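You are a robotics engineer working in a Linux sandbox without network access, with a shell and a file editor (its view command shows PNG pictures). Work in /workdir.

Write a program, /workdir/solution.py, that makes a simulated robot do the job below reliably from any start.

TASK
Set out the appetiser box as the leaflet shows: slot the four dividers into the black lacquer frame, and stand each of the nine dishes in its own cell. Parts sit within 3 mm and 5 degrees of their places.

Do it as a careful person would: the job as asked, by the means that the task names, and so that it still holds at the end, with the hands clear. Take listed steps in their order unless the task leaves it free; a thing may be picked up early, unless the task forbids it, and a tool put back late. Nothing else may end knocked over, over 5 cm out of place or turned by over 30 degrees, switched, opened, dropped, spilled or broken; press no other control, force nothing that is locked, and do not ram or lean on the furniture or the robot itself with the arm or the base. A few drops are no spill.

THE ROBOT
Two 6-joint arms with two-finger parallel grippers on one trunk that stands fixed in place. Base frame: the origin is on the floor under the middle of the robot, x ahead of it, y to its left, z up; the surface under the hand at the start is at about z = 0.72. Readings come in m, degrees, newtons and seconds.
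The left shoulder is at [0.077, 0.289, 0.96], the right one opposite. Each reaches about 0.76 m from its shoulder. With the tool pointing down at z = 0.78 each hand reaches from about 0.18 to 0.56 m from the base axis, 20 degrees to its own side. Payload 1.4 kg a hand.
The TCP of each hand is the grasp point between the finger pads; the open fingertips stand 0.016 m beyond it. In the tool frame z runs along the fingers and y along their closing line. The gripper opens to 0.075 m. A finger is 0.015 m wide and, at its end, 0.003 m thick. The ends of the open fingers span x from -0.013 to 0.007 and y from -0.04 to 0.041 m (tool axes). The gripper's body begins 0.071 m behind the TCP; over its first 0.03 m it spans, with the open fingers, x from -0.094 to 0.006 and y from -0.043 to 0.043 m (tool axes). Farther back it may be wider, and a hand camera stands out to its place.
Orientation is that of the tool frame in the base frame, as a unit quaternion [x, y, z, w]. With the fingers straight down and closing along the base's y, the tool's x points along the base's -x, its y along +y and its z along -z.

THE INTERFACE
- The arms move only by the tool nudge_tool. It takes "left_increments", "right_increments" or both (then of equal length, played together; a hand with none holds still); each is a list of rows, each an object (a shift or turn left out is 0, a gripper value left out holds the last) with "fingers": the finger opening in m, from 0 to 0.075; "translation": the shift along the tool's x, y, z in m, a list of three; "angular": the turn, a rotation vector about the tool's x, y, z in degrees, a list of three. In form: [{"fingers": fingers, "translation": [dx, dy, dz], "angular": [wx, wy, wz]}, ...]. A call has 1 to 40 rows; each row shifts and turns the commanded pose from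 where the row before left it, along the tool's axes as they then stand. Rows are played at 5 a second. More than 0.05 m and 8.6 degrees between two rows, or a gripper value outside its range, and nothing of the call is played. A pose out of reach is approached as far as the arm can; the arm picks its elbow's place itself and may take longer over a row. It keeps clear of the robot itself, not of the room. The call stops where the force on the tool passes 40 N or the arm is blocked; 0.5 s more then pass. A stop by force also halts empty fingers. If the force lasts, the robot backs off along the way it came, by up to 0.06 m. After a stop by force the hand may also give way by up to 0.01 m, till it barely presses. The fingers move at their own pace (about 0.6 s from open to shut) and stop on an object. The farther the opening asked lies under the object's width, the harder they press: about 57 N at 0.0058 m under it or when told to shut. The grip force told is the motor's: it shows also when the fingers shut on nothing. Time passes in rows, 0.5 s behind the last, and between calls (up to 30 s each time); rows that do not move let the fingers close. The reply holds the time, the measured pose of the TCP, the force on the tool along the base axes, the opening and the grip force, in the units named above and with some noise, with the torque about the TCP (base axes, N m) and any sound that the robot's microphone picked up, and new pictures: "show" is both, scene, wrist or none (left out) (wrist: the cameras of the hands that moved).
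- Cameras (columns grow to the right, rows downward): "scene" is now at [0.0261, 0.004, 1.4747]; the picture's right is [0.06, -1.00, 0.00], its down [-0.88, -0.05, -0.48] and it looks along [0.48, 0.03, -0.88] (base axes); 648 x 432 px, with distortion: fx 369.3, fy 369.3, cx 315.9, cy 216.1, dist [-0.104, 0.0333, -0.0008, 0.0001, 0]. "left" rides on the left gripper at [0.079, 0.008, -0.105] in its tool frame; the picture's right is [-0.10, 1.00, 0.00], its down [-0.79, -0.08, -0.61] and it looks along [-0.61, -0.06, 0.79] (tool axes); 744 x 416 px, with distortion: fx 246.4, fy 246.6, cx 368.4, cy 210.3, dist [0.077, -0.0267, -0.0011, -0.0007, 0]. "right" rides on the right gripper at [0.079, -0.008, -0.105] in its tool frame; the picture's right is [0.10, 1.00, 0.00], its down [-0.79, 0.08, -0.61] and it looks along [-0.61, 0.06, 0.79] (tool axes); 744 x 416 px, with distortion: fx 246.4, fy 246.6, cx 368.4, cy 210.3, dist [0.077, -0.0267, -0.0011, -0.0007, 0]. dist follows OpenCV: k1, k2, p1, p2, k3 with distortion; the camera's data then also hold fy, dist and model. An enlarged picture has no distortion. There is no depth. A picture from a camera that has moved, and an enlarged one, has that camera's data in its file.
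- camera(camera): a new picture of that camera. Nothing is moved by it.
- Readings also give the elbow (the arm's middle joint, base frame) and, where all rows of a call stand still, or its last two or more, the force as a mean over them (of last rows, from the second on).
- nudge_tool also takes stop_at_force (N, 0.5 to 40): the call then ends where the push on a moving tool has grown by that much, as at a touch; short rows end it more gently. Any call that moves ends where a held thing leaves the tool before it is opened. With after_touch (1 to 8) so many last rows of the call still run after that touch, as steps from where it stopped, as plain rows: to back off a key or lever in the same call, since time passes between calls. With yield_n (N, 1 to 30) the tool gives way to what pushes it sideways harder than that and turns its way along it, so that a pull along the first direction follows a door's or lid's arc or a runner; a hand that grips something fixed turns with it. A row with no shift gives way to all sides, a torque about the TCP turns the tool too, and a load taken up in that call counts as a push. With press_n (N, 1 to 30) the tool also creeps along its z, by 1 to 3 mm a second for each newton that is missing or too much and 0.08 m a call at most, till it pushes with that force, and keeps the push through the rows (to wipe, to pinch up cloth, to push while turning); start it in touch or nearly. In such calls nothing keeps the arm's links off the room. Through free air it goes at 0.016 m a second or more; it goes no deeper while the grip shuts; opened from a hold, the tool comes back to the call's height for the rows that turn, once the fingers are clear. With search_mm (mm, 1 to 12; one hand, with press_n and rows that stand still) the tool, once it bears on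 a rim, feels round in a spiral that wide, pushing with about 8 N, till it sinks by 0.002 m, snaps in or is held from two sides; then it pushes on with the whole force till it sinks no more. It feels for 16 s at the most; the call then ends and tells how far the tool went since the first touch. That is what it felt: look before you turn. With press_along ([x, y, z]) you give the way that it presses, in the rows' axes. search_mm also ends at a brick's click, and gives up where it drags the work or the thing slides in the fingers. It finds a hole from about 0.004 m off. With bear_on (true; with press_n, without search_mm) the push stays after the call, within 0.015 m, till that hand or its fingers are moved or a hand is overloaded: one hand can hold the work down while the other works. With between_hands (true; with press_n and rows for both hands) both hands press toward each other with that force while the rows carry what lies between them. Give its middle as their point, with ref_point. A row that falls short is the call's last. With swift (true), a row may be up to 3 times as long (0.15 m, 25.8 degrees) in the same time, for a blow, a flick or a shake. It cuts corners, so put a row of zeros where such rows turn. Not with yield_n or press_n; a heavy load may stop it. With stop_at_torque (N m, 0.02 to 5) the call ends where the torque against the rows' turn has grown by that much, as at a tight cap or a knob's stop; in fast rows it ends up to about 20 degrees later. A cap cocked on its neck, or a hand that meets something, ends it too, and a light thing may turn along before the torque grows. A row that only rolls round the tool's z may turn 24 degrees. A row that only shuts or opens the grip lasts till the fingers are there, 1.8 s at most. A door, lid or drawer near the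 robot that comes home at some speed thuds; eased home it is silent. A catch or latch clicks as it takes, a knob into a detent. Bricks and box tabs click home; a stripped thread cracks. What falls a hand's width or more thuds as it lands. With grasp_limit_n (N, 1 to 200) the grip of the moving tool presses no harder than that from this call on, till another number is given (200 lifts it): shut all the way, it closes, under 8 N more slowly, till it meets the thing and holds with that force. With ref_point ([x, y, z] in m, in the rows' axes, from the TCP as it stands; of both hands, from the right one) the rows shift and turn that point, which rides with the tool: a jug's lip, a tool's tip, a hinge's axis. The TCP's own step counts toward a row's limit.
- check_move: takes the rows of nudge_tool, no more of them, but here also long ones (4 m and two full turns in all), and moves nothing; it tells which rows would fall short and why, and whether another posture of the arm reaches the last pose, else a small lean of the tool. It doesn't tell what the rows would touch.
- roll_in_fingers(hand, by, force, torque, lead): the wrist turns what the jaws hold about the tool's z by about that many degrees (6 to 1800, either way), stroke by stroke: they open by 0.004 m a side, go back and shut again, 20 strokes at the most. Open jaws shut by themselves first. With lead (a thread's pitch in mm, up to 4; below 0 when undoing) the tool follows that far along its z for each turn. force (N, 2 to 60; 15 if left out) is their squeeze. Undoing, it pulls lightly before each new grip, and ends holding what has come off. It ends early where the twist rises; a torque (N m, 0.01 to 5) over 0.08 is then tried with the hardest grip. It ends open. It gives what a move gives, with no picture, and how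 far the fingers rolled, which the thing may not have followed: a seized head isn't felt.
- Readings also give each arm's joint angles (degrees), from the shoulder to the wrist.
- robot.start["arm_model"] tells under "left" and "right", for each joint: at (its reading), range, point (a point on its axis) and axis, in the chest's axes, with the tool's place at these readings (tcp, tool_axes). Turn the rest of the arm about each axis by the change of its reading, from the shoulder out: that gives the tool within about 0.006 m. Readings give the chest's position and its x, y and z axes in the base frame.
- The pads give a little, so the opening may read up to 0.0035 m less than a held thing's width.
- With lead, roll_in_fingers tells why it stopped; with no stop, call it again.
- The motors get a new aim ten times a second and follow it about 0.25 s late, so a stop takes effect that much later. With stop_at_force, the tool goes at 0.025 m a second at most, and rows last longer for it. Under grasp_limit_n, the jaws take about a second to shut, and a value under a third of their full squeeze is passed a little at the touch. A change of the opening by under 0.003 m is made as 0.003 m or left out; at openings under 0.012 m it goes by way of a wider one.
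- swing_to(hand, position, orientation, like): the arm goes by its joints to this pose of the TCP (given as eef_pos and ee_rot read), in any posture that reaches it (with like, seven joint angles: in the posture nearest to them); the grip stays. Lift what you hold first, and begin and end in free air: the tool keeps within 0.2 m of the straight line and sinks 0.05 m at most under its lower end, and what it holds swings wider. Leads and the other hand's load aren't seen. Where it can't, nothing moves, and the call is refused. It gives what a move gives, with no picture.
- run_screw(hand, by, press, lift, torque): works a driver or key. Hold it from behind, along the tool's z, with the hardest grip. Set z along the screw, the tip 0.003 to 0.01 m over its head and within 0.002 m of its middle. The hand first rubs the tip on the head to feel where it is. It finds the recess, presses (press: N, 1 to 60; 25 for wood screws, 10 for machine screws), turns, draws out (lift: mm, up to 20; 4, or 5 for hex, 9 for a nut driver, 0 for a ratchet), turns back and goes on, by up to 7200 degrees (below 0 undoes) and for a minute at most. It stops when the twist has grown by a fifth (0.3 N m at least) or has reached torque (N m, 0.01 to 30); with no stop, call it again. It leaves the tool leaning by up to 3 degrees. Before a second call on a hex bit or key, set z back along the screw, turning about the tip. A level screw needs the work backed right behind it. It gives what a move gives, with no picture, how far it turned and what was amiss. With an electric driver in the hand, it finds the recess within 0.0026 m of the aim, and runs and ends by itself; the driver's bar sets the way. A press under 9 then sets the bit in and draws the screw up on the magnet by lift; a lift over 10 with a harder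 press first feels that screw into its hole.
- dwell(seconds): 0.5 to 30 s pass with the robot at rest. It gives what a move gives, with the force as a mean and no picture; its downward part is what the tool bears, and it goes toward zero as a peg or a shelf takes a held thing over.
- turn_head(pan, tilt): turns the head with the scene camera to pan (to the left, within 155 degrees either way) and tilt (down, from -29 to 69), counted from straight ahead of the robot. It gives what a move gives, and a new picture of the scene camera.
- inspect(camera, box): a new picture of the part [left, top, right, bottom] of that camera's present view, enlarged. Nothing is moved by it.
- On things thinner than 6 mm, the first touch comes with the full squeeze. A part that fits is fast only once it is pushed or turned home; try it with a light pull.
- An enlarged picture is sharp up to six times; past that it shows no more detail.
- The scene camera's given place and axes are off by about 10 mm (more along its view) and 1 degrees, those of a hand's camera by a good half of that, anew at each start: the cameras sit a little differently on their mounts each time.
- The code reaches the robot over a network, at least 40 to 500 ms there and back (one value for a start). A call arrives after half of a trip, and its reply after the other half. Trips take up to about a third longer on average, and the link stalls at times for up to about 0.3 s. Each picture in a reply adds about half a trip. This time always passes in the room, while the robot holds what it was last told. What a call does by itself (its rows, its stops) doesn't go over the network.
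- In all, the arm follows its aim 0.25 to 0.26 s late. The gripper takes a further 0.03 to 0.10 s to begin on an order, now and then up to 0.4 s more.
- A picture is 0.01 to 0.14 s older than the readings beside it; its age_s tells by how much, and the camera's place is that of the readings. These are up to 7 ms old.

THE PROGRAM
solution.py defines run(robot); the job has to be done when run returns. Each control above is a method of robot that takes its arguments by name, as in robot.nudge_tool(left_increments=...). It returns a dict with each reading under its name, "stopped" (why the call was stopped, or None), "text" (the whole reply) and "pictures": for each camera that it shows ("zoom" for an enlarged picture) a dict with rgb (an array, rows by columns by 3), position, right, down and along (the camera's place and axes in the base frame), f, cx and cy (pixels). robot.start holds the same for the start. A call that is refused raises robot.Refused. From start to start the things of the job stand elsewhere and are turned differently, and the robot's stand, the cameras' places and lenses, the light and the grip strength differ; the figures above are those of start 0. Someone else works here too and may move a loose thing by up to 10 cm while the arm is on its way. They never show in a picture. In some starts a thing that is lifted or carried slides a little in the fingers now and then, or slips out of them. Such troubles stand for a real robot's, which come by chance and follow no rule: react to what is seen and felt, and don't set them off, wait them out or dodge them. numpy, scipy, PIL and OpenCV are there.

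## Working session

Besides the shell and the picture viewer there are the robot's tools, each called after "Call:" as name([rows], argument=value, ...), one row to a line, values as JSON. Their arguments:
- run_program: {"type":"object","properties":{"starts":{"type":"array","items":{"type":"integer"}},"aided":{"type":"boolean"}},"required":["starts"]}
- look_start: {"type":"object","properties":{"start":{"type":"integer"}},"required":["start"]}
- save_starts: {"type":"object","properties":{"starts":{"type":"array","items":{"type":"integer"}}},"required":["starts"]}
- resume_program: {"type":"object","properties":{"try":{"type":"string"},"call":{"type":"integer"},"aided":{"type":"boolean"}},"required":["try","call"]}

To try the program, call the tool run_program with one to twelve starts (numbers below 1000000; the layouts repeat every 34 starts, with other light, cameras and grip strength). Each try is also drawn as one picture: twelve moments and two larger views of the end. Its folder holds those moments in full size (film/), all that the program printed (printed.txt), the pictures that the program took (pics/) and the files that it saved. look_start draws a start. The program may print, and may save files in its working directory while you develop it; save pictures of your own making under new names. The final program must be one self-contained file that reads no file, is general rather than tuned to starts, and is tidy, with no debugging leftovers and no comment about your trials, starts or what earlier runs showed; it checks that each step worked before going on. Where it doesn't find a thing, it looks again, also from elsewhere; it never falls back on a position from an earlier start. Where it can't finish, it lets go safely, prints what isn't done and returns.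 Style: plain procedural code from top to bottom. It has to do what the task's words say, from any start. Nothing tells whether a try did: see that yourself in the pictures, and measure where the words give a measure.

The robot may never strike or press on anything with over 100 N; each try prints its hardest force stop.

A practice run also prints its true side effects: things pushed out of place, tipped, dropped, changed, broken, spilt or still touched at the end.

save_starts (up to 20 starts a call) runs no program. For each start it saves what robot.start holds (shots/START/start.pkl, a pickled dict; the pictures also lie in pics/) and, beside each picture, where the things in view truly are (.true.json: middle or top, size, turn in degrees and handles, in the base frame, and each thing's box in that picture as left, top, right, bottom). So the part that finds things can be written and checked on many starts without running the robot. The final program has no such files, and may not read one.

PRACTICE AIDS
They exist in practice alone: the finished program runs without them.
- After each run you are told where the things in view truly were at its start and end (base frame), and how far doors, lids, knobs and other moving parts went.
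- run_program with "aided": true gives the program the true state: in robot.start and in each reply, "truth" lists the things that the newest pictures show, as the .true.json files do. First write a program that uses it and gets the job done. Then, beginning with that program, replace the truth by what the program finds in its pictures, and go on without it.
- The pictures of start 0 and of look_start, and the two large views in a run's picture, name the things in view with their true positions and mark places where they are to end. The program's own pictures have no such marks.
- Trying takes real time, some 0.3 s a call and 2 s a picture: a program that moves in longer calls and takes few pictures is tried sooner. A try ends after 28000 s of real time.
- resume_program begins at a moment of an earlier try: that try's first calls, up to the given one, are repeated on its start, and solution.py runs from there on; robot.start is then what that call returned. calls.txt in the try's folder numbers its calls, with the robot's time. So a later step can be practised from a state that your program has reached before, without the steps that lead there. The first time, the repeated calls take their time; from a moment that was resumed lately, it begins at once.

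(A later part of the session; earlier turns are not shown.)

```bash
cd /workdir && cat dev/p5_bars.py dev/p6_survey.py
```

```text
# ---------------------------------------------------------------- the dividers

# Each slot is a colour, the turn of the divider in the frame and how far to its left the groove lies.
SLOTS = [("red", -90, GROOVE), ("red", -90, -GROOVE), ("pale", 0, -GROOVE), ("pale", 0, GROOVE)]
BAR_TINT = {"red": (-1.0, 0.7, 0.3), "pale": (-0.2, -0.4, -0.4)}
RACK_FOOT, RACK_SLOT = 0.004, 0.004
WALL = FRAME_TOP - FRAME_FLOOR
BAR_GRIP = tool_pose([0.052, 0.0, 0.027], tilt=6)
TOE_BOX = (230, 0, 478, 139)
BAR_SLIDE = np.array([0.005, 0.0001, 0.004, 0.001, 0.07, 0.001])


def bar_outline(eye, colour, foot=0.0):
    """A divider's origin is the middle of the lower edge of the end under the camera, its toe."""
    return box_outline([0, -BAR_THICK / 2, foot], [2 * BAR_HALF, BAR_THICK / 2, BAR_HEIGHT], eye, 0.002, BAR_TINT[colour])


def bar_top(eye, colour):
    edges = bar_outline(eye, colour)
    return edges[(edges[:, 2] > BAR_HEIGHT - 1e-4) & (np.abs(edges[:, 3]) > 0.9)]


def see_racked_bar(bot, hand, colour):
    views = [look(bot, hand), look(bot, hand, TOE_BOX)]
    calibrate_fingers(bot, views[0])
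    if not see(bot, views, lambda state: on_table(state[TARGET], RACK_FOOT),
               lambda eye: bar_outline(eye, colour, RACK_SLOT), (60, 0.5)):
        raise Trouble(f"the {colour} divider is not where it was")


def see_held_bar(bot, hand, views, colour, whole=True):
    """Once its ends are down between the walls, only the divider's upper edge tells where it is."""
    reading, outline = read_pose(bot.reply, hand), bar_outline if whole else bar_top
    return see(bot, views, lambda state: true_tool(state, hand, reading) @ in_hand(bot, state),
               lambda eye: outline(eye, colour), (30, 0.4), (HELD, BAR_SLIDE * [whole, 1, 1, 1, 1, 1]), (60, 20))


def check_bar_held(bot, hand):
    if not 0.0015 < opening(bot, hand) < 0.008:
        raise Trouble("the divider is not in the fingers")


def take_bar(bot, hand, colour, middle):
    assume(bot, TARGET, np.r_[apply(on_table(middle), [-BAR_HALF, 0, 0])[:2], middle[2]], [0.007, 0.006, 0.025])
    travel(bot, hand, shifted(on_table(bot.state[TARGET], RACK_FOOT) @ BAR_GRIP, 0.07 * UP), 0.04)
    for height in (0.03, 0.0):
        move(bot, hand, shifted(on_table(bot.state[TARGET], RACK_FOOT) @ BAR_GRIP, height * UP), step=0.01)
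        see_racked_bar(bot, hand, colour)
    bar = on_table(bot.state[TARGET], RACK_FOOT)
    seen = inv(bar) @ tool_now(bot, hand)
    bot.grasp = inv(tool_pose([seen[0, 3], 0.0, seen[2, 3]], tilt=tool_angles(seen)[1]))
    assume(bot, HELD, 0.0, [0.001, 0.0003, 0.001, 0.005, 0.007, 0.004])
    grip(bot, hand, 0.0, grasp_limit_n=200)
    check_bar_held(bot, hand)
    carry(bot, hand, shifted(bar, 0.012 * UP), shifted(bar, 0.065 * UP), step=0.01)
    check_bar_held(bot, hand)


def seat_pose(bot, slot):
    _, turn, offset = slot
    return on_table(bot.state[FRAME]) @ pose(rotation=turned(turn)) @ pose([-BAR_HALF, offset, FRAME_FLOOR])


def steer_bar(bot, hand, slot, *places, step=0.01):
    """A place is the toe's x, y and z from its seat, and the divider's yaw, tilt and roll."""
    carry(bot, hand, *[seat_pose(bot, slot) @ pose(p[:3], turned(*p[3:])) for p in places], step=step)
    check_bar_held(bot, hand)


def watch_frame(bot, hand):
    """Puts the idle hand where its camera sees the frame from the side."""
    yaw = -65 * SIDE[hand]
    centre = on_table(bot.state[FRAME], 0.225)[:3, 3]
    travel(bot, hand, tool_pose(centre - 0.235 * turned(yaw)[:, 0], yaw, 33), 0.075)


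def side_view(bot, hand):
    view = look_at(bot, hand, apply(on_table(bot.state[FRAME]), box_corners([-0.12, -0.12, 0], [0.12, 0.12, 0.05])))
    if not see_frame(bot, [view]):
        raise Trouble("the frame is not where it was")
    return view


def measure_bar(bot, hand, slot, in_air=False):
    """The place of the held divider, from both hands' cameras."""
    own = [look(bot, hand, TOE_BOX), look(bot, hand)] if in_air else [look(bot, hand)]
    see_frame(bot, own[::-1])
    side = side_view(bot, OTHER[hand])
    bot.cov[HELD, HELD] += np.diag(np.square(BAR_SLIDE * [in_air, 1, 1, 1, 1, 1])) / 100
    seen = [see_held_bar(bot, hand, [side], slot[0], in_air), in_air and see_held_bar(bot, hand, own, slot[0])]
    if not any(seen):
        raise Trouble("the held divider can't be made out")
    T = inv(seat_pose(bot, slot)) @ held_now(bot, hand)
    place = np.r_[T[:3, 3], tool_angles(T @ pose(rotation=FINGERS_DOWN))]
    print('   bar', mm(place), 'held', mm(np.r_[bot.state[HELD][:3], np.degrees(bot.state[HELD][3:])]), seen, bot.reply[hand + '_ft_force'])
    return place


def end_heights(place):
    return place[2] + np.array([0, 2 * BAR_HALF * np.sin(np.radians(place[4]))])


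def wiggle_in(bot, hand, slot, place, end, entry, sizes):
    """Swings one entry of the place to and fro, ever wider, until that end is down in its groove."""
    for size in sizes:
        if end_heights(measure_bar(bot, hand, slot))[end] < WALL - 0.004:
            return True
        swings = size * np.sin(np.linspace(0, 3 * np.pi, 30))
        steer_bar(bot, hand, slot, *[place + swing * np.eye(6)[entry] for swing in swings])
    return end_heights(measure_bar(bot, hand, slot))[end] < WALL - 0.004


def lower_bar(bot, hand, slot):
    """Toe first into its groove, then the other end, then home; tells whether it sits."""
    hover, trim = np.array([0.0018, 0, WALL + 0.005, 0, 4, 0]), np.zeros(6)
    steer_bar(bot, hand, slot, hover + [0, 0, 0.035, 0, 0, 0], hover + [0, 0, 0.012, 0, 0, 0], step=0.03)
    measure_bar(bot, hand, slot, True)
    for _ in range(4):
        steer_bar(bot, hand, slot, hover + trim)
        error = hover - measure_bar(bot, hand, slot, True)
        if np.abs(error[:2]).max() < 0.0012 and abs(error[4]) < 1.5:
            break
        trim[:2] += 0.6 * error[:2]
    down = hover + trim - [0, 0, 0.013, 0, 0, 0]
    steer_bar(bot, hand, slot, down, step=0.003)
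    if not wiggle_in(bot, hand, slot, down, 0, 1, (0.003, 0.004)):
        return False
    level = np.array([-0.003, 0, WALL - 0.008, 0, 0.3, 0])
    steer_bar(bot, hand, slot, level + [0, 0, 0, 0, 3, 0], level + [0, 0, 0, 0, 1.5, 0], level, step=0.002)
    if not wiggle_in(bot, hand, slot, level, 1, 3, (1.2, 1.7, 2.2)):
        return False
    for push in (0.003, 0.008):
        steer_bar(bot, hand, slot, np.array([0, 0, -push, 0, -100 * push, 0]), step=0.003)
        if end_heights(measure_bar(bot, hand, slot)).max() < 0.002:
            return True
    return False


def set_bar(bot, slot):
    """The left hand, on the rack's side, sets a divider while the right one watches."""
    colour = slot[0]
    watch_frame(bot, "right")
    side_view(bot, "right")
    take_bar(bot, "left", colour, min(bot.bars[colour], key=lambda middle: middle[1]))
    for _ in range(4):
        if lower_bar(bot, "left", slot):
            grip(bot, "left", 0.025)
            bot.seated.append(slot)
            return
        carry(bot, "left", shifted(held_now(bot, "left"), 0.035 * UP), step=0.005)
    raise Trouble(f"the {colour} divider won't go into its grooves")


# ---------------------------------------------------------------- finding things on the table

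CELL = 0.002
GRID = np.stack(np.meshgrid(np.arange(0.10, 0.90, CELL), np.arange(-0.68, 0.68, CELL), indexing="ij"), -1)
SHADE_RED_YELLOW = np.array([[1 / 3, 1 / 3, 1 / 3], [1, -1, 0], [0.5, 0.5, -1]])
DISH_COLOURS = {  # lightness, redness and yellowness of the food, then of the bowl; in the leaflet's order
    "edamame": (-0.58, -0.47, 0.43, -0.23, -0.10, -0.10),
    "tofu": (0.22, -0.08, -0.12, -0.90, -0.20, -0.55),
    "pumpkin": (-0.72, 0.36, 1.18, -1.15, -0.22, 0.33),
    "black bean": (-1.33, 0.06, -0.07, -0.77, 0.13, 0.71),
    "radish": (0.18, -0.04, -0.12, -0.83, 0.41, 0.21),
    "roe": (-0.81, 0.86, 0.90, -1.38, 0.51, 0.40),
    "omelette": (-0.39, 0.14, 0.88, -1.18, 0.31, 0.47),
    "cucumber": (-0.12, -0.19, 0.17, -0.63, 0.19, 0.01),
    "plum": (-0.76, 0.73, 0.11, -0.85, -0.50, -0.38)}
BAR_SHOWS_IN = {"red": ((1.0, -1.0, 0.0), 0.55), "pale": ((-0.5, 1.2, 0.3), 0.17)}


def top_view(bot, view, height):
    """The picture laid onto a level plane over the table, in log colours less the table's own."""
    points = apply(inv(true_camera(bot, bot.state, view)), np.dstack([GRID, np.full(GRID.shape[:2], TABLE + height)]))
    pixels = project(view, points)
    valid = is_clear(view, pixels) & (norm(points[..., :2], axis=2) < 1.75 * points[..., 2])
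    colours = sample(np.log(view.rgb.astype(np.float32) + 10), pixels)
    middle = valid & (np.abs(GRID - [0.55, 0]) < [0.24, 0.56]).all(2)
    bright = colours[middle] if middle.any() else colours[0]
    bright = bright[bright.sum(1) >= np.percentile(bright.sum(1), 35)]
    return (colours - np.median(bright, 0)) * valid[..., None], valid


def peaks(score, least, apart):
    """Grid indices of the local maxima, best first."""
    size = 2 * int(apart / CELL) + 1
    found = np.argwhere((score > least) & (score == cv2.dilate(score, np.ones((size, size)))))
    return tuple(found[np.argsort(-score[tuple(found.T)])].T)


def ring_mean(image, inner, outer):
    reach = int(outer / CELL) + 1
    radius = CELL * np.hypot(*np.mgrid[-reach:reach + 1, -reach:reach + 1])
    ring = np.float32((radius >= inner) & (radius <= outer))
    return cv2.filter2D(np.float32(image), -1, ring / ring.sum())


def strip_means(image, turn, length, width, offsets):
    """For each place, the means over turned strips that lie at offsets (along, across) from it."""
    axes, reach = turned(turn)[:2, :2], int(length / 2 / CELL) + 3
    local = CELL * np.moveaxis(np.mgrid[-reach:reach + 1, -reach:reach + 1], 0, -1) @ axes
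    strip = np.clip(([length / 2, width / 2] - np.abs(local)) / CELL + 0.5, 0, 1).prod(2)
    mean = cv2.filter2D(np.float32(image), -1, strip / strip.sum())
    return [cv2.warpAffine(mean, np.c_[np.eye(2), -(axes @ offset)[::-1] / CELL], mean.shape[::-1]) for offset in offsets]


def roundness(colours):
    """For each place, how well the colour edges around it follow a dish's rim: 1 at best, 0 by chance."""
    gx, gy = (cv2.Sobel(colours, -1, *order, scale=1 / 8) for order in ((0, 1), (1, 0)))
    energy = (gx * gx + gy * gy).sum(2) + 0.06**2
    x, y = CELL * np.mgrid[-15:16, -15:16]
    ring = np.exp(-0.5 * ((np.hypot(x, y) - 0.0235) / 0.0025) ** 2 + 2j * np.arctan2(y, x))
    ring /= np.abs(ring).sum()
    return (cv2.filter2D((gx * gx - gy * gy).sum(2) / energy, -1, ring.real)
            + cv2.filter2D(2 * (gx * gy).sum(2) / energy, -1, ring.imag))


def colour_distance(seen, colours):
    """In standard deviations, allowing for shade, for contrast and for how much of the bowl shows."""
    colours = np.array(colours)
    ways = np.array([0.3 * np.array([1, 0, 0, 1, 0, 0]), 0.12 * colours, 0.2 * colours * [0, 0, 0, 0, 1, 1]])
    cov = ways.T @ ways + np.diag(np.square([0.10, 0.04, 0.06, 0.14, 0.05, 0.07]))
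    return np.sqrt((((seen - colours) @ inv(cov)) * (seen - colours)).sum(1))


def find_dishes(bot, view, foot=0.0):
    """The dishes that the picture shows: for each name, where it stands and how sure that is."""
    colours, valid = top_view(bot, view, foot + DISH_RIM)
    round_ = roundness(colours) * (ring_mean(valid, 0, 0.028) > 0.8)
    spots = peaks(round_, 0.3, 0.024)
    seen = np.hstack([ring_mean(colours, *ring)[spots] @ SHADE_RED_YELLOW.T for ring in ((0, 0.014), (0.019, 0.025))])
    sure = np.array([12 * round_[spots] - colour_distance(seen, c) for c in DISH_COLOURS.values()])
    names = list(DISH_COLOURS)
    return {names[i]: (GRID[spots][j], sure[i, j])
            for i, j in zip(*linear_sum_assignment(-np.maximum(sure, 0))) if sure[i, j] > 1.0}


def find_frame(bot, view):
    """The x, y and turn of the dark square, or None."""
    colours, valid = top_view(bot, view, FRAME_TOP / 2)
    dark = np.clip(-colours.mean(2) - 0.5, 0, 1) + 0.5 * ~valid
    turns, scores = np.arange(-45, 45, 3), []
    for turn in turns:
        sides = []
        for wall in (turn, turn + 90):
            a, b, c, d = strip_means(dark, wall, 0.21, 0.014, [(0, -0.138), (0, -0.104), (0, 0.104), (0, 0.138)])
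            sides += [b - a, c - d]
        scores.append(np.mean(sides, 0) + np.min(sides, 0))
    turn, *spot = np.unravel_index(np.argmax(scores), np.shape(scores))
    return np.r_[GRID[tuple(spot)], np.radians(turns[turn])] if np.max(scores) > 0.7 else None


def find_bars(bot, view, colour):
    """The x, y and turn of the middle of each divider of that colour that stands in the cork rack."""
    mix, least_redness = BAR_SHOWS_IN[colour]
    colours = top_view(bot, view, BAR_HEIGHT)[0]
    turns, scores, beside = np.arange(-12, 13, 2), [], [(0, 0), (0, 0.012), (0, -0.012)]
    for turn in turns:
        line, left, right = strip_means(colours @ mix, turn, 0.02, 0.004, beside)
        ridge = np.clip((line - np.maximum(left, right)) / 0.25, 0, 1)
        line, left, right = strip_means(colours @ SHADE_RED_YELLOW[1], turn, 0.02, 0.004, beside)
        ridge *= np.maximum(line, np.minimum(left, right)) > least_redness
        whole, = strip_means(ridge, turn, 2 * BAR_HALF, 0.002, [(0, 0)])
        ahead, behind = strip_means(ridge, turn, 0.03, 0.002, [(BAR_HALF + 0.02, 0), (-BAR_HALF - 0.02, 0)])
        scores.append(whole - 0.25 * (ahead + behind))
    score, turn, bars = np.max(scores, 0), turns[np.argmax(scores, 0)], []
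    for spot in zip(*peaks(score, 0.7, 0.02)):
        if all(np.abs((GRID[spot] - bar[:2]) @ turned(turn[spot])[:2, :2] / [0.22, 0.04]).max() > 1 for bar in bars):
            bars.append(np.r_[GRID[spot], np.radians(turn[spot])])
    return bars


def find_table_edge(bot, view, nearest):
    """How far ahead the table begins: the first long edge on this side of the nearest thing on it."""
    colours = top_view(bot, view, 0.0)[0][:, np.abs(GRID[0, :, 1]) < 0.4]
    contrast = np.median(norm(colours[8:] - colours[:-8], axis=2), axis=1)
    edges = GRID[:-8, 0, 0][(contrast > 0.6) & (GRID[:-8, 0, 0] < nearest)]
    return edges.max() if len(edges) else nearest


def find_bare_table(bot, view):
    """Spots where a dish would stand on bare table."""
    colours, valid = top_view(bot, view, 0.0)
    bare = valid & (np.abs(cv2.blur(colours, (3, 3)) @ SHADE_RED_YELLOW.T) < [0.7, 0.15, 0.2]).all(2)
    bare = (ring_mean(bare, 0, 0.045) > 0.99) & (GRID[..., 0] > bot.table_edge + 0.06)
    return GRID[::10, ::10][bare[::10, ::10]]
```

```bash
cd /workdir && cat dev/p7_plan.py dev/p8_dishes.py
```

```text
# ---------------------------------------------------------------- keeping clear

ARM_BASE = {hand: np.array([0.06, 0.3 * side]) for hand, side in SIDE.items()}
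CAMERA_BODY = np.array([[x, y, z] for x, z in ((0.098, -0.118), (0.088, -0.101), (0.072, -0.098), (0.04, -0.1))
                        for y in (-0.015, 0.015)])
GRIPPER_BODY = np.array([[x, y, -0.071] for x in np.linspace(-0.094, 0.014, 5) for y in (-0.043, 0, 0.043)])


def prism(place, half=(0, 0), radius=0.0, top=0.0):
    """A thing on the table: a rectangle, grown by a radius, up to a height."""
    return SimpleNamespace(pose=on_table(np.r_[place, 0][:3]), half=np.array(half), radius=radius, top=top)


def dish_prism(spot):
    return prism(spot, radius=DISH_RADIUS, top=FRAME_FLOOR + DISH_TOP)


def frame_prism(place):
    return prism(place, (FRAME_HALF, FRAME_HALF), top=FRAME_TOP)


def rack_prisms(bot):
    return ([prism(place, (0.125, 0.026), top=0.008) for place in bot.rack]
            + [prism(place, (BAR_HALF, BAR_THICK / 2), top=0.028) for places in bot.bars.values() for place in places])


def gaps(points, thing):
    """How far points of the room are from a thing; below 0 inside it."""
    local = (points - thing.pose[:3, 3]) @ thing.pose[:3, :3]
    beyond = np.abs(local[:, :2]) - thing.half
    beside = norm(np.maximum(beyond, 0), axis=1) + np.minimum(beyond.max(1), 0) - thing.radius
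    above = local[:, 2] - thing.top
    return np.where((beside > 0) & (above > 0), np.hypot(beside, above), np.maximum(beside, above))


def clearance(T, width, things):
    """The least gap between the open hand and the table or the things on it."""
    fingers = [finger_corners(width, side) for side in (-1, 1)]
    points = apply(T, np.vstack([CAMERA_BODY, GRIPPER_BODY, *fingers, *[(f[:2] + f[[5, 2]]) / 2 for f in fingers]]))
    return min([points[:, 2].min() - TABLE] + [gaps(points, thing).min() for thing in things])


def flat(spots):
    return np.c_[spots, np.full(len(spots), TABLE)]


def foot_height(bot, spot):
    return FRAME_FLOOR * (gaps(flat([spot]), frame_prism(bot.state[FRAME]))[0] < 0)


# ---------------------------------------------------------------- bringing the frame within reach

WORK_AREA = np.array([[0.35, -0.045, -0.2], [0.445, 0.025, 0.2]])  # least and most x, y and turn
FRAME_EDGE = np.vstack([edge([FRAME_HALF, -FRAME_HALF - 0.006, 0], [FRAME_HALF, FRAME_HALF + 0.006, 0], 20)[:, :3]
                        @ turned(90 * quarter).T for quarter in range(4)])


def within_reach(place):
    return bool(((WORK_AREA[0] < place) & (place < WORK_AREA[1])).all())


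def swept(way):
    return np.vstack([apply(on_table(place), FRAME_EDGE) for place in way])


def in_the_way(way, thing, margin):
    """Whether the frame ends too near a thing, or comes too near it and nearer than it began."""
    first, least, last = (gaps(points, thing).min() for points in way)
    return last < margin or least < min(margin, first - 0.002)


def plan_drag(bot):
    """The frame's places on its way to the work area, and the dishes that must make room."""
    start, options = bot.state[FRAME], []
    for x in (0.37, 0.39, 0.41, 0.43):
        for y in (-0.03, -0.01, 0.01):
            for corner in ((0.5, 0.5, 0.5), (0.2, 0.8, 0.3), (0, 1, 0), (0, 1, 1), (0.8, 0.2, 0.5)):
                goal = np.array([x, y, 0.0])
                way = np.vstack([np.linspace(start, start + corner * (goal - start), 9)[:-1],
                                 np.linspace(start + corner * (goal - start), goal, 9)])
                points = swept(way[:1]), swept(way), swept(way[-1:])
                blocking = [name for name, spot in bot.dishes.items() if in_the_way(points, dish_prism(spot), 0.018)]
                faults = sum(in_the_way(points, thing, 0.012) for thing in rack_prisms(bot))
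                overhang = max(0.0, bot.table_edge + 0.01 - points[1][:, 0].min())
                length = norm(np.diff(way[:, :2], axis=0), axis=1).sum()
                options.append((10 * faults + 300 * overhang + len(blocking) + 4 * length + 8 * (x + y), way, blocking))
    return min(options, key=lambda option: option[0])[1:]


def plan_wall_grip(bot, way):
    """The hand and the pinch on a wall that take the frame farthest along its way, and how far."""
    things = [dish_prism(spot) for spot in bot.dishes.values()] + rack_prisms(bot)
    pull, options = heading(way[-1] - way[0]), []
    for hand, quarter, along, yaw, tilt in product(SIDE, range(4), (-0.07, 0, 0.07), (0, 180), (0, 12, 24, 36)):
        wall = pose(rotation=turned(90 * quarter)) @ tool_pose([along, FRAME_HALF - 0.0045, FRAME_TOP], yaw, tilt)
        poses = [on_table(place) @ wall for place in way]
        if leeway(hand, shifted(poses[0], 0.08 * UP)) < 8 or clearance(poses[0], 0.036, things) < 0.006:
            continue
        count = next((i for i, T in enumerate(poses) if leeway(hand, T) < 10), len(way))
        lever = abs((poses[0][:2, 3] - way[0][:2]) @ turned(pull)[:2, 1])
        options.append((count - 10 * lever - 10 * abs(along) - tilt / 30, count, hand, wall))
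    _, count, hand, wall = max(options, key=lambda option: option[0], default=(0, 0, None, None))
    if count < 3:
        raise Trouble("no wall of the frame can be gripped")
    return hand, wall, count


def drag_frame(bot, way):
    hand, wall, count = plan_wall_grip(bot, way)
    print('   drag', hand, count, wall[:3, 3], tool_angles(wall).round(), way[0], way[8], way[-1])
    travel(bot, hand, shifted(on_table(way[0]) @ wall, 0.08 * UP), 0.036)
    for height in (0.03, 0.0):
        if not see_frame(bot, [look(bot, hand)]) or norm(bot.state[FRAME][:2] - way[0][:2]) > 0.02:
            raise Trouble("the frame is not where it was")
        move(bot, hand, shifted(on_table(bot.state[FRAME]) @ wall, height * UP), step=0.01)
    if not 0.005 < grip(bot, hand, 0.0, grasp_limit_n=200) < 0.012:
        raise Trouble("the fingers did not close on the frame's wall")
    move(bot, hand, *[on_table(place) @ wall for place in way[1:count]], step=0.01)
    frame = tool_now(bot, hand) @ inv(wall)
    assume(bot, FRAME, np.r_[frame[:2, 3], np.radians(heading(frame[:, 0]))], [0.006, 0.006, 0.06])
    grip(bot, hand, 0.026)
    move(bot, hand, shifted(tool_now(bot, hand), 0.08 * UP), step=0.015)
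    see_frame(bot, [look(bot, hand)])
    print('   dragged', bot.state[FRAME])


# ---------------------------------------------------------------- the dishes

PITCH = 2 * GROOVE
CELLS = {name: PITCH * np.array([1 - i // 3, 1 - i % 3]) for i, name in enumerate(DISH_COLOURS)}
DISH_GRIP_HEIGHT, DISH_SQUEEZE, DISH_CARRY = 0.040, 28, 0.07
DISH_TILTS = (0, 5, 10, 15, 20, 25, 30, 35, 40, 45, 50, 55, 60, 63)
DISH_SLIDE = (0.003, 0.0005, 0.003, 0.01, 0.06, 0.001)


def rim_outline(eye):
    angle = np.linspace(0, 2 * np.pi, 60, endpoint=False)
    out = np.c_[np.cos(angle), np.sin(angle), 0 * angle]
    return np.vstack([np.hstack([radius * out + DISH_RIM * UP, way * np.cross(UP, out), 0 * out])
                      for radius, way in ((DISH_RADIUS, 1), (DISH_INNER, -1))])


def cell_spot(bot, name):
    return apply(on_table(bot.state[FRAME]), np.r_[CELLS[name], 0])[:2]


def see_dish(bot, camera, place, slack=None):
    close = look_at(bot, camera, apply(place(bot.state), box_corners([-0.032, -0.032, 0.03], [0.032, 0.032, 0.045])))
    return see(bot, [close], place, rim_outline, (30, 0.5), slack, (60, 30, 14))


def see_standing_dish(bot, camera, foot):
    return see_dish(bot, camera, lambda state: on_table(state[TARGET], foot))


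def see_held_dish(bot, hand):
    reading = read_pose(bot.reply, hand)
    return see_dish(bot, hand, lambda state: true_tool(state, hand, reading) @ in_hand(bot, state), (HELD, DISH_SLIDE))


def examine(bot, hand, name):
    """Brings the hand's camera over a dish and measures where it and its neighbours stand now."""
    spot = bot.dishes[name]
    foot, out = foot_height(bot, spot), spot - ARM_BASE[hand]
    distance = np.clip(norm(out) - 0.02, 0.2, 0.585)
    tilt = np.clip((distance - 0.42) * 190, 0, 30)
    travel(bot, hand, tool_pose(np.r_[ARM_BASE[hand] + distance * out / norm(out), TABLE + 0.13], heading(out), tilt), 0.075)
    view = look(bot, hand)
    seen = find_dishes(bot, view, foot)
    if name not in seen or norm(seen[name][0] - spot) > 0.04:
        raise Trouble(f"the {name} dish is not where it was")
    bot.dishes.update({other: at for other, (at, sure) in seen.items() if sure > 3 and norm(at - spot) < 0.2})
    assume(bot, TARGET, np.r_[seen[name][0], 0], [0.003, 0.003, 0.001])
    if not see_standing_dish(bot, hand, foot):
        raise Trouble(f"the rim of the {name} dish can't be made out")
    bot.dishes[name] = bot.state[TARGET][:2].copy()


def dish_grip(spot, foot, yaw, tilt):
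    """At a steep tilt the fingers take the dish nearer their ends, which gains reach."""
    short = np.clip((tilt - 40) * 0.0005, 0, 0.011)
    return on_table(np.r_[spot, np.radians(yaw)], foot) @ tool_pose([-short, 0, DISH_GRIP_HEIGHT], tilt=tilt)


def best_dish_grip(hand, spot, foot, tilt, width, things):
    """The worth and yaw of the roomiest grip at this tilt, or None."""
    options = []
    for swing in range(-90, 91, 10):
        yaw = heading(spot - ARM_BASE[hand]) + swing
        T = dish_grip(spot, foot, yaw, tilt)
        room = min(leeway(hand, T), leeway(hand, shifted(T, DISH_CARRY * UP)))
        gap = clearance(T, width, things) if room > (2 if tilt > 55 else 8) else 0
        if gap > 0.004:
            options.append((min(room, 20) / 20 + min(gap, 0.012) / 0.004 - (swing / 70) ** 2, yaw))
    return max(options, default=None)


def plan_carry(bot, hand, name, spots, tilts):
    """The first of the spots that the dish can be taken to, with the tilt and both yaws for it."""
    start = bot.dishes[name]
    others = [dish_prism(at) for other, at in bot.dishes.items() if other != name] + rack_prisms(bot)

    def grip_at(spot, tilt):
        foot = foot_height(bot, spot)
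        frame = prism(bot.state[FRAME], (FRAME_HALF, FRAME_HALF), top=FRAME_TOP - 0.012 * (foot > 0))
        return best_dish_grip(hand, spot, foot, tilt, 0.062 if foot else 0.07, others + [frame])

    picks = {tilt: grip_at(start, tilt) for tilt in tilts}
    for spot in spots:
        pairs = [(tilt, pick, grip_at(spot, tilt)) for tilt, pick in picks.items() if pick]
        options = [(pick[0] + put[0] - tilt / 15, tilt, pick[1], put[1]) for tilt, pick, put in pairs if put]
        if options:
            _, tilt, take_yaw, put_yaw = max(options)
            return SimpleNamespace(spot=spot, tilt=tilt, take_yaw=take_yaw, put_yaw=put_yaw)
    return None


def take_dish(bot, hand, name, yaw, tilt):
    foot = foot_height(bot, bot.dishes[name])
    width = 0.063 if foot else 0.07
    over = max(0.028, 0.0015 * tilt - 0.01)

    def goal(height):
        return dish_grip(bot.state[TARGET][:2], foot + height, yaw, tilt)

    move(bot, hand, goal(max(over, 0.06)), goal(over), fingers=width)
    if not see_standing_dish(bot, hand, foot):
        raise Trouble(f"the {name} dish has gone from under the hand")
    move(bot, hand, goal(0.02), goal(0.0), step=0.008)
    if tilt <= 30 and not see_standing_dish(bot, hand, foot):
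        raise Trouble(f"the {name} dish is not between the fingers")
    close_on_dish(bot, hand, foot)


def close_on_dish(bot, hand, foot):
    yaw, tilt, _ = tool_angles(tool_now(bot, hand))
    seen = inv(on_table(np.r_[bot.state[TARGET][:2], np.radians(yaw)], foot)) @ tool_now(bot, hand)
    print('   close', mm(np.r_[seen[:3, 3], tool_angles(seen)]))
    seen[1, 3] = 0.0
    bot.grasp = inv(seen)
    assume(bot, HELD, 0.0, [0.001, 0.0005, 0.001, 0.01, 0.01, 0.001])
    if abs(grip(bot, hand, 0.0, grasp_limit_n=DISH_SQUEEZE) - 2 * DISH_RADIUS) > 0.005:
        raise Trouble("the fingers did not close on a dish")


def check_dish_held(bot, hand):
    if abs(opening(bot, hand) - 2 * DISH_RADIUS) > 0.006:
        raise Trouble("the dish has slipped from the fingers")


def put_dish(bot, hand, name, yaw, spot=None):
    """Stands the held dish on a spot of the table or, with none given, in its cell."""
    foot = FRAME_FLOOR if spot is None else 0.0

    def goal(height, trim=0.0):
        aim = cell_spot(bot, name) if spot is None else spot
        return on_table(np.r_[aim + trim, np.radians(yaw)], foot + height)

    def miss():
        check_dish_held(bot, hand)
        see_frame(bot, [look(bot, hand)], held_now(bot, hand))
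        bot.cov[HELD, HELD] += np.diag(np.square(DISH_SLIDE)) / 50
        see_held_dish(bot, hand)
        e = (goal(0.0) - held_now(bot, hand))[:3, 3]
        print('   miss', mm(e), 'held', mm(np.r_[bot.state[HELD][:3], np.degrees(bot.state[HELD][3:])]))
        return e[:2]

    start = held_now(bot, hand)
    del bot.dishes[name]
    carry(bot, hand, shifted(start, 0.01 * UP), step=0.005)
    carry(bot, hand, shifted(start, (TABLE + DISH_CARRY - start[2, 3]) * UP), goal(DISH_CARRY - foot))
    check_dish_held(bot, hand)
    carry(bot, hand, goal(0.03), step=0.015)
    trim = np.zeros(2)
    if spot is None:
        miss()
        for _ in range(3):
            carry(bot, hand, goal(0.004, trim), step=0.008)
            error = miss()
            if norm(error) < 0.001:
                break
            trim += 0.7 * error
    carry(bot, hand, goal(0.004, trim), goal(-0.003, trim), step=0.003)
    stand = held_now(bot, hand)
    grip(bot, hand, 0.063 if foot else 0.07)
    bot.dishes[name] = stand[:2, 3]
    assume(bot, TARGET, np.r_[stand[:2, 3], 0], [0.002, 0.002, 0.001])
    move(bot, hand, shifted(tool_now(bot, hand), 0.04 * UP), step=0.01)
    if spot is None:
        see_frame(bot, [look(bot, hand)])
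        ok = see_standing_dish(bot, hand, foot)
        print('   stands', ok, mm(np.r_[bot.state[TARGET][:2] - cell_spot(bot, name), 0]))


def parking_spots(bot, name, keep_clear):
    """Bare spots in easy reach, away from other things and from the points to keep clear; nearest first."""
    spots = bot.bare
    others = [dish_prism(at) for other, at in bot.dishes.items() if other != name]
    for thing in others + rack_prisms(bot) + [frame_prism(bot.state[FRAME])]:
        spots = spots[gaps(flat(spots), thing) > DISH_RADIUS + 0.03]
    spots = spots[norm(spots[:, None] - keep_clear[:, :2], axis=2).min(1, initial=1.0) > DISH_RADIUS + 0.035]
    reach = np.min([norm(spots - base, axis=1) for base in ARM_BASE.values()], axis=0)
    cost = norm(spots - bot.dishes[name], axis=1) + 3 * np.maximum(np.abs(reach - 0.4) - 0.08, 0)
    return [spots[i] for i in np.argsort(cost) if 0.26 < reach[i] < 0.54]


def put_aside(bot, name, keep_clear, hand=None):
    """Moves a dish to a free spot; where its neighbours leave no room for the hand, one of them goes first."""
    spot = bot.dishes[name]
    if hand is None:
        hand = min(SIDE, key=lambda hand: norm(spot - ARM_BASE[hand]))
        examine(bot, hand, name)
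    plan = plan_carry(bot, hand, name, parking_spots(bot, name, keep_clear), DISH_TILTS)
    print('   aside', name, hand, plan)
    if plan is None:
        lane = np.linspace(spot, spot + 0.17 * (ARM_BASE[hand] - spot) / norm(ARM_BASE[hand] - spot), 9)
        loose = {other: norm(lane - at, axis=1).min() for other, at in bot.dishes.items()
                 if other != name and not foot_height(bot, at)}
        if min(loose.values(), default=1.0) > 0.09:
            raise Trouble(f"the {name} dish is out of reach")
        name = min(loose, key=loose.get)
        examine(bot, hand, name)
        plan = plan_carry(bot, hand, name, parking_spots(bot, name, np.vstack([keep_clear, flat(lane)])), DISH_TILTS)
        print('   aside first', name, hand, plan)
        if plan is None:
            raise Trouble(f"there is no room to grip the {name} dish")
    take_dish(bot, hand, name, plan.take_yaw, plan.tilt)
    put_dish(bot, hand, name, plan.put_yaw, plan.spot)


def set_dish(bot, name):
    """Takes a dish to its cell or, if the hand can't do that in one go, nearer to it."""
    spot, cell = bot.dishes[name], cell_spot(bot, name)
    hand = min(SIDE, key=lambda hand: max(norm(cell - ARM_BASE[hand]), norm(spot - ARM_BASE[hand])))
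    examine(bot, hand, name)
    plan = plan_carry(bot, hand, name, [cell], DISH_TILTS[:7])
    print('   set', name, hand, plan)
    if plan is None:
        put_aside(bot, name, flat([spot]), hand)
    else:
        take_dish(bot, hand, name, plan.take_yaw, plan.tilt)
        put_dish(bot, hand, name, plan.put_yaw)
```

```bash
cd /workdir && cat dev/p9_main.py dev/dbg.py dev/e9.py; cat tools/mk.sh tools/mont.py tools/o2.py tools/sv.py
```

```text
# ---------------------------------------------------------------- the job

def travel(bot, hand, goal, fingers=None):
    """Takes the empty hand up, then over the things on the table."""
    here = tool_now(bot, hand)
    raised = [shifted(T, max(0.0, TABLE + 0.11 - T[2, 3]) * UP) for T in (here, goal)]
    move(bot, hand, raised[0])
    move(bot, hand, raised[1], goal, step=0.045, fingers=fingers)


def park(bot, hand):
    rest = tool_pose([0.22, 0.45 * SIDE[hand], 1.0], 20 * SIDE[hand])
    if norm(tool_now(bot, hand)[:3, 3] - rest[:3, 3]) > 0.04:
        travel(bot, hand, rest, 0.075)


def survey(bot):
    for hand in SIDE:
        park(bot, hand)
    view = look(bot, "scene")
    place = find_frame(bot, view)
    shift = place - bot.state[FRAME]
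    if norm(shift[:2]) > 0.025 or abs(wrapped(np.degrees(shift[2]), 90)) > 6:
        assume(bot, FRAME, place, [0.012, 0.012, 0.05])
    bot.cov[MOUNT["scene"], MOUNT["scene"]] += spread(0.003, 0.05)
    see_frame(bot, [view])
    bot.dishes = {name: spot for name, (spot, _) in find_dishes(bot, view).items()}
    bot.bars = {colour: find_bars(bot, view, colour) for colour in BAR_TINT}
    if not bot.rack:
        bot.rack = [place for places in bot.bars.values() for place in places]
        bot.table_edge = find_table_edge(bot, view, min(spot[0] for spot in bot.dishes.values()) - DISH_RADIUS)
    bot.bare = find_bare_table(bot, view)


def calibrate_arm(bot, hand):
    """Looks at the frame in several postures, which tells how far off the arm's readings are."""
    out = bot.state[FRAME][:2] - ARM_BASE[hand]
    for aside, swing, tilt, roll in ((0, 0, 20, 0), (18, -45, 8, 8), (-18, 45, 8, -8)):
        spot = ARM_BASE[hand] + min(norm(out) - 0.08, 0.42) * turned(heading(out) + aside)[:2, 0]
        travel(bot, hand, tool_pose(np.r_[spot, TABLE + 0.14], heading(out) + swing, tilt, roll), 0.075)
        view = look(bot, hand)
        calibrate_fingers(bot, view)
        see_frame(bot, [view])
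    park(bot, hand)
import pickle
np.set_printoptions(precision=4,suppress=True,linewidth=170)
DBG={'n':0,'save':True}
def debug(views,fit,outline,surprise,guess,expected,jump,spans):
    import inspect,sys
    f=sys._getframe(2); tag=f.f_code.co_name
    if tag=='see_dish': tag=f.f_back.f_code.co_name
    tag=tag[4:]+'_'+views[0].camera[0]
    DBG['n']+=1
    if DBG.get('say',1): print(f"   [{DBG['n']}] {tag} found={fit.found} share={fit.share:.2f} surprise={surprise:.1f}")
    if not DBG['save']: return
    E=outline(inv(fit.pose)[:3,3])
    if DBG.get('keep'): pickle.dump(dict(views=[{k:(cv2.imencode('.png',x)[1] if k in('rgb','hidden') else x) for k,x in vars(v).items() if k!='tone'} for v in views],E=E,guess=guess,expected=expected,jump=jump,spans=spans,fit=vars(fit)),open(f"f{DBG['n']:03d}_{tag}.pkl",'wb'))
    for i,v in enumerate(views):
        im=(255*(v.rgb/255.)**0.7).astype(np.uint8)[...,::-1].copy()
        X=apply(fit.pose,E[:,:3]); uv=project(v,X[X[:,2]>0.02]); ok=is_clear(v,uv)
        for u,o in zip(uv,ok):
            if (np.abs(u)<2000).all(): cv2.circle(im,tuple(np.round(u*16).astype(int).tolist()),12,(0,255,0) if o else (255,0,255),-1,cv2.LINE_AA,4)
        cv2.imwrite(f"d{DBG['n']:03d}_{tag}{i}.jpg",im)
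def new_bot(robot):
    s=robot.start; state,cov=first_belief()
    bot=SimpleNamespace(robot=robot,reply=s,state=state,cov=cov,command={h:read_pose(s,h) for h in SIDE},mount={},last_look={},grasp=np.eye(4),dishes={},seated=[],bars={},rack=[],lens={c:make_view(s['pictures'][c],c) for c in ('left','right','scene')})
    for h in SIDE:
        v=make_view(s['pictures'][h],h); bot.mount[h]=inv(read_pose(s,h))@v.pose; bot.last_look[h]=v.pose
        print(h,'fingers',calibrate_fingers(bot,v))
    return bot
def swing(bot,h,T):
    bot.reply=bot.robot.swing_to(hand=h,position=T[:3,3].tolist(),orientation=Rotation.from_matrix(T[:3,:3]).as_quat().tolist()); bot.command[h]=T
def truth(r,name): return [t for t in r['truth'] if name in t['name']]
def status(bot,h,tag=''):
    r=bot.reply; T=read_pose(r,h); C=bot.command[h]
    print(f"{tag} t={r['time_s']} p={tool_now(bot,h)[:3,3]} ang={tool_angles(tool_now(bot,h)).round(1)} lag={((T[:3,3]-C[:3,3])*1000).round(1)} {(tool_angles(T)-tool_angles(C)).round(1)} F={r[h+'_ft_force']} w={r[h+'_width']} g={r[h+'_finger_force']} {r['stopped'] or ''}")
def mm(p): return np.r_[np.array(p[:3])*1000,p[3:]].round(2)
def aided_setup(robot):
    bot=new_bot(robot)
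    for h,s in SIDE.items(): swing(bot,h,tool_pose([0.25,s*0.45,1.0]))
    r=robot.turn_head(pan=0,tilt=58)
    F=truth(r,'frame')[0]; c=np.array(F['centre']); yaw=wrapped(F['yaw'],90)
    assume(bot,FRAME,[c[0],c[1],np.radians(yaw)],[0.001,0.001,0.01])
    h='left'
    for y,t,ro in ((-45,0,0),(-90,8,8),(0,8,-8)):
        move(bot,h,tool_pose(c+[0,0,0.10]-turned(yaw+y)@[0.06,0,0],yaw+y,t,ro))
        v=look(bot,h); calibrate_fingers(bot,v); see_frame(bot,[v])
    return bot,r
def debug_value(k,v): DBG[k]=v

def true_of(bot,name):
    r=bot.robot.camera(camera='scene'); t=truth(r,name)
    return t
def true_miss(bot,name):
    r=bot.robot.camera(camera='scene'); F=truth(r,'frame')[0]; D=truth(r,name)[0]
    return mm(np.r_[apply(inv(on_table([*F['centre'][:2],np.radians(wrapped(F['yaw'],90))])),D['centre'])[:2]-CELLS[name],0]),D['centre'][2],D['tilt']
def run(robot):
    DBG['save']=True; DBG['say']=1; DBG['keep']=True
    bot=new_bot(robot)
    robot.turn_head(pan=0,tilt=58)
    survey(bot)
    for h in SIDE: calibrate_arm(bot,h)
    done=[]; fails=0
    while fails<5:
        try:
            survey(bot)
            if not bot.seated and not within_reach(bot.state[FRAME]):
                way,blocking=plan_drag(bot); print('== frame',bot.state[FRAME],blocking)
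                if blocking: put_aside(bot,blocking[0],swept(way))
                else: drag_frame(bot,way)
            elif len(bot.seated)<4:
                print('== bar',SLOTS[len(bot.seated)]); set_bar(bot,SLOTS[len(bot.seated)])
            else:
                todo=[n for n in CELLS if n not in done]
                if not todo: break
                name=todo[0]; print('==',name,len(bot.dishes))
                set_dish(bot,name)
                if name in bot.dishes and norm(bot.dishes[name]-cell_spot(bot,name))<0.02:
                    done.append(name)
                    for h in SIDE: park(bot,h)
                    print('   TRUE',*true_miss(bot,name))
        except Trouble as e:
            fails+=1; print('TROUBLE',e)
            if any(0.001<opening(bot,h)<0.06 and bot.reply[h+'_finger_force']>5 for h in SIDE): break
    print(' '*1500)
#!/bin/bash
cd /workdir; cat dev/p[0-9]_*.py dev/dbg.py dev/$1.py > solution.py
import sys,cv2,numpy as np
# usage: mont.py cols scale gamma files...
cols=int(sys.argv[1]); sc=float(sys.argv[2]); g=float(sys.argv[3])
import os
if os.path.exists("/workdir/tmp/a.png"): os.remove("/workdir/tmp/a.png")
ims=[cv2.imread(f) for f in sys.argv[4:] if os.path.exists(f) or print("missing",f)]
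ims=[cv2.resize(i,None,fx=sc,fy=sc,interpolation=cv2.INTER_AREA if sc<1 else cv2.INTER_CUBIC) for i in ims]
H=max(i.shape[0] for i in ims); W=max(i.shape[1] for i in ims)
rows=(len(ims)+cols-1)//cols
out=np.zeros((rows*H,cols*W,3),np.uint8)
for k,i in enumerate(ims):
    out[k//cols*H:k//cols*H+i.shape[0],k%cols*W:k%cols*W+i.shape[1]]=(255*(i/255.)**g).astype(np.uint8)
cv2.imwrite('/workdir/tmp/a.png',out)
import json,glob,sys
for f in sorted(glob.glob('/workdir/dev/p[0-9]_*.py'))+['/workdir/dev/dbg.py']: exec(open(f).read())
DBG['save']=False
def load(path,cam=None):
    j=json.load(open(path+'.json')); j['rgb']=cv2.imread(path+'.png')[...,::-1].copy()
    return make_view(j,cam or path.split('_')[-1])
def overlay(v,T,E,name='/workdir/tmp/a.png',sc=1):
    im=(255*(v.rgb/255.)**0.7).astype(np.uint8)[...,::-1].copy(); im=cv2.resize(im,None,fx=sc,fy=sc,interpolation=cv2.INTER_CUBIC)
    X=apply(T,E[:,:3]); uv=project(v,X[X[:,2]>0.02]); ok=is_clear(v,uv)
    for u,o in zip((uv+0.5)*sc-0.5,ok):
        if (np.abs(u)<3000).all(): cv2.circle(im,tuple(np.round(u*16).astype(int).tolist()),12,(0,255,0) if o else (255,0,255),-1,cv2.LINE_AA,4)
    if name: cv2.imwrite(name,im)
    return im
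exec(open('/workdir/tools/o2.py').read())
sys.path.insert(0,'/workdir/tools'); from lay import layout
NAMES=['edamame','tofu','pumpkin','black bean','radish','roe','omelette','cucumber','plum']
def shot(n):
    import pickle
    s=pickle.load(open(f'/workdir/shots/{n}/start.pkl','rb'))
    DBG['say']=0
    import io,contextlib
    with contextlib.redirect_stdout(io.StringIO()): bot=new_bot(SimpleNamespace(start=s))
    vs={c:make_view(s['pictures'][c],c) for c in ('scene','left','right')}
    for c in SIDE: hide_grippers(bot,vs[c])
    return bot,vs,layout(n)
def surveys():
    import pickle,io,contextlib
    for f in sorted(glob.glob('/workdir/runs/017_start*/survey.pkl')):
        d=pickle.load(open(f,'rb')); DBG['say']=0
        with contextlib.redirect_stdout(io.StringIO()): bot=new_bot(SimpleNamespace(start=d['start']))
        yield f.split('start')[1].split('/')[0],bot,make_view(d['full']['pictures']['scene'],'scene'),d['full']['truth'],d
```

```bash
cd /workdir && ls runs/019_start42 | head -80; ls runs/019_start42/film; cat runs/019_start42/printed.txt | cut -c1-200 | tail -70
```

```text
calls.txt
d001_frame_s0.jpg
d002_frame_l0.jpg
d003_frame_l0.jpg
d004_frame_l0.jpg
d005_frame_r0.jpg
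d006_frame_r0.jpg
d007_frame_r0.jpg
d008_frame_s0.jpg
d009_standing_dish_r0.jpg
d010_standing_dish_r0.jpg
d011_standing_dish_r0.jpg
d012_frame_s0.jpg
d013_standing_dish_r0.jpg
d014_standing_dish_r0.jpg
d015_standing_dish_r0.jpg
d016_frame_s0.jpg
d017_frame_l0.jpg
d018_frame_l0.jpg
d019_frame_l0.jpg
d020_frame_s0.jpg
d021_frame_r0.jpg
d022_racked_bar_l0.jpg
d022_racked_bar_l1.jpg
d023_racked_bar_l0.jpg
d023_racked_bar_l1.jpg
d024_frame_l0.jpg
d024_frame_l1.jpg
d025_frame_r0.jpg
d026_held_bar_r0.jpg
d027_held_bar_l0.jpg
d027_held_bar_l1.jpg
d028_frame_l0.jpg
d028_frame_l1.jpg
d029_frame_r0.jpg
d030_held_bar_r0.jpg
d031_held_bar_l0.jpg
d031_held_bar_l1.jpg
d032_frame_l0.jpg
d032_frame_l1.jpg
d033_frame_r0.jpg
d034_held_bar_r0.jpg
d035_held_bar_l0.jpg
d035_held_bar_l1.jpg
d036_frame_l0.jpg
d036_frame_l1.jpg
d037_frame_r0.jpg
d038_held_bar_r0.jpg
d039_held_bar_l0.jpg
d039_held_bar_l1.jpg
d040_frame_l0.jpg
d041_frame_r0.jpg
d042_held_bar_r0.jpg
d043_frame_l0.jpg
d044_frame_r0.jpg
d045_held_bar_r0.jpg
d046_frame_l0.jpg
d047_frame_r0.jpg
d048_held_bar_r0.jpg
d049_frame_l0.jpg
d050_frame_r0.jpg
d051_held_bar_r0.jpg
d052_frame_l0.jpg
d053_frame_r0.jpg
d054_held_bar_r0.jpg
d055_frame_l0.jpg
d056_frame_r0.jpg
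d057_held_bar_r0.jpg
d058_frame_l0.jpg
d058_frame_l1.jpg
d059_frame_r0.jpg
d060_held_bar_r0.jpg
d061_held_bar_l0.jpg
d061_held_bar_l1.jpg
d062_frame_l0.jpg
d062_frame_l1.jpg
d063_frame_r0.jpg
d064_held_bar_r0.jpg
d065_held_bar_l0.jpg
d065_held_bar_l1.jpg
00_0s.png
01_14s.png
02_31s.png
03_53s.png
04_70s.png
05_94s.png
06_109s.png
07_138s.png
08_163s.png
09_209s.png
10_245s.png
11_294s.png
   [90] held_bar_l found=94 share=0.96 surprise=1.8
   bar [ 2.04 -0.46 44.18  0.03  5.04  0.79] held [  0.03  -0.43  10.4    0.06 -17.06   0.11] [True, True] [0.2, -0.7, -2.1]
   [91] frame_l found=234 share=0.67 surprise=1.6
   [92] frame_r found=296 share=0.74 surprise=0.1
   [93] held_bar_r found=197 share=0.85 surprise=0.9
   [94] held_bar_l found=97 share=0.99 surprise=1.0
   bar [ 1.2  -0.91 40.36  0.1   4.66  0.6 ] held [  0.2   -0.47  10.66   0.05 -16.99   0.12] [True, True] [0.2, 0.4, 0.5]
   [95] frame_l found=163 share=0.67 surprise=1.4
   [96] frame_r found=270 share=0.70 surprise=0.2
   [97] held_bar_r found=75 share=0.89 surprise=4.7
   bar [-2.16 -3.66 23.8  -0.54  0.55 -0.12] held [  0.22  -0.47   9.41   0.05 -14.65   0.12] [True, False] [-1.6, -1.0, 5.8]
   [98] frame_l found=158 share=0.66 surprise=1.6
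   [99] frame_r found=273 share=0.72 surprise=0.1
   [100] held_bar_r found=73 share=0.88 surprise=14.9
   bar [-5.72  2.59 26.14 -0.55 -5.16  0.33] held [ 0.23 -0.46  7.22  0.05 -6.68  0.12] [True, False] [3.3, -2.9, 3.4]
   [101] frame_l found=178 share=0.68 surprise=1.4
   [102] frame_r found=286 share=0.74 surprise=0.2
   [103] held_bar_r found=70 share=0.88 surprise=11.8
   bar [-6.28  3.   25.6  -0.36 -3.67  0.86] held [ 0.23 -0.46  6.53  0.05 -0.27  0.12] [True, False] [2.6, -3.5, 6.6]
   [104] frame_l found=285 share=0.74 surprise=3.1
   [105] frame_r found=299 share=0.76 surprise=0.2
   [106] held_bar_r found=195 share=0.86 surprise=1.6
   [107] held_bar_l found=80 share=0.82 surprise=1.8
   bar [ 0.33 -0.98 38.15 -0.22  2.61  0.23] held [-0.8  -0.43  5.12  0.03  0.17  0.14] [True, True] [0.4, -0.2, 1.5]
   [108] frame_l found=274 share=0.72 surprise=0.7
   [109] frame_r found=294 share=0.76 surprise=0.2
   [110] held_bar_r found=203 share=0.89 surprise=0.5
   [111] held_bar_l found=80 share=0.86 surprise=1.7
   bar [-0.57 -2.31 28.52  0.    2.89 -0.06] held [-1.53 -0.43  4.73  0.05  0.02  0.18] [True, True] [0.7, -0.9, -0.2]
   [112] frame_l found=280 share=0.73 surprise=0.5
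   [113] frame_r found=293 share=0.76 surprise=0.3
   [114] held_bar_r found=208 share=0.91 surprise=0.7
   [115] held_bar_l found=77 share=0.83 surprise=0.7
   bar [ 0.24  0.61 27.27 -0.    3.    0.11] held [-1.57 -0.39  4.89  0.04 -0.1   0.2 ] [True, True] [-4.9, 2.0, 0.2]
   [116] frame_l found=283 share=0.74 surprise=1.2
   [117] frame_r found=290 share=0.75 surprise=0.2
   [118] held_bar_r found=207 share=0.91 surprise=0.7
   [119] held_bar_l found=79 share=0.85 surprise=0.8
   bar [ 0.48  1.09 27.7  -0.    3.01  0.08] held [-1.66 -0.43  4.62  0.05 -0.08  0.21] [True, True] [-3.2, 1.7, 0.3]
   [120] frame_l found=277 share=0.73 surprise=1.7
   [121] frame_r found=293 share=0.76 surprise=0.2
   [122] held_bar_r found=214 share=0.94 surprise=0.5
   [123] held_bar_l found=78 share=0.84 surprise=0.9
   bar [ 0.7   1.19 27.48 -0.02  3.02  0.15] held [-1.77 -0.47  4.52  0.04 -0.1   0.21] [True, True] [-1.0, 0.4, -0.5]
   [124] frame_l found=203 share=0.68 surprise=3.2
   [125] frame_r found=290 share=0.75 surprise=0.1
   [126] held_bar_r found=71 share=0.89 surprise=0.7
   bar [ 0.39 -1.91 19.64 -0.03  2.64 -0.33] held [-1.8  -0.47  4.49  0.04 -0.01  0.21] [True, False] [-0.8, 1.2, -0.3]
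   [127] frame_l found=196 share=0.68 surprise=0.9
   [128] frame_r found=281 share=0.73 surprise=0.2
   [129] held_bar_r found=72 share=0.90 surprise=2.6
   bar [ 4.2  -0.92  9.91 -0.43  4.53 -0.4 ] held [-1.8  -0.47  4.44  0.04 -1.08  0.21] [True, False] [2.9, -2.7, -0.8]
   [130] frame_l found=194 share=0.70 surprise=1.2
   [131] frame_r found=282 share=0.74 surprise=0.2
   [132] held_bar_r found=71 share=0.90 surprise=4.1
   bar [ 4.35  0.22 12.01 -0.84  4.14  0.08] held [-1.8  -0.47  4.3   0.04 -3.07  0.21] [True, False] [-3.9, 2.1, 1.1]
   [133] frame_l found=180 share=0.68 surprise=0.7
   [134] frame_r found=278 share=0.73 surprise=0.4
   [135] held_bar_r found=72 share=0.89 surprise=8.1
   bar [ 5.47  0.67  8.3  -0.14  5.37 -0.19] held [-1.8  -0.47  4.28  0.04 -7.05  0.21] [True, False] [-0.4, -0.4, -0.3]
   [136] frame_l found=168 share=0.67 surprise=0.6
   [137] frame_r found=276 share=0.73 surprise=0.3
   [138] held_bar_r found=75 share=0.91 surprise=8.3
   bar [6.85 1.81 5.63 0.31 5.91 0.09] held [ -1.8   -0.47   5.55   0.04 -11.19   0.21] [True, False] [3.8, -4.9, 1.9]
   [139] frame_l found=163 share=0.68 surprise=0.4
   [140] frame_r found=268 share=0.72 surprise=0.6
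   [141] held_bar_r found=76 share=0.90 surprise=7.1
   bar [7.35 2.76 6.28 0.41 5.63 0.66] held [ -1.8   -0.47   6.09   0.04 -14.76   0.21] [True, False] [4.6, -4.8, 3.2]
TROUBLE the red divider won't go into its grooves
                                                                                                                                                                                                        
```

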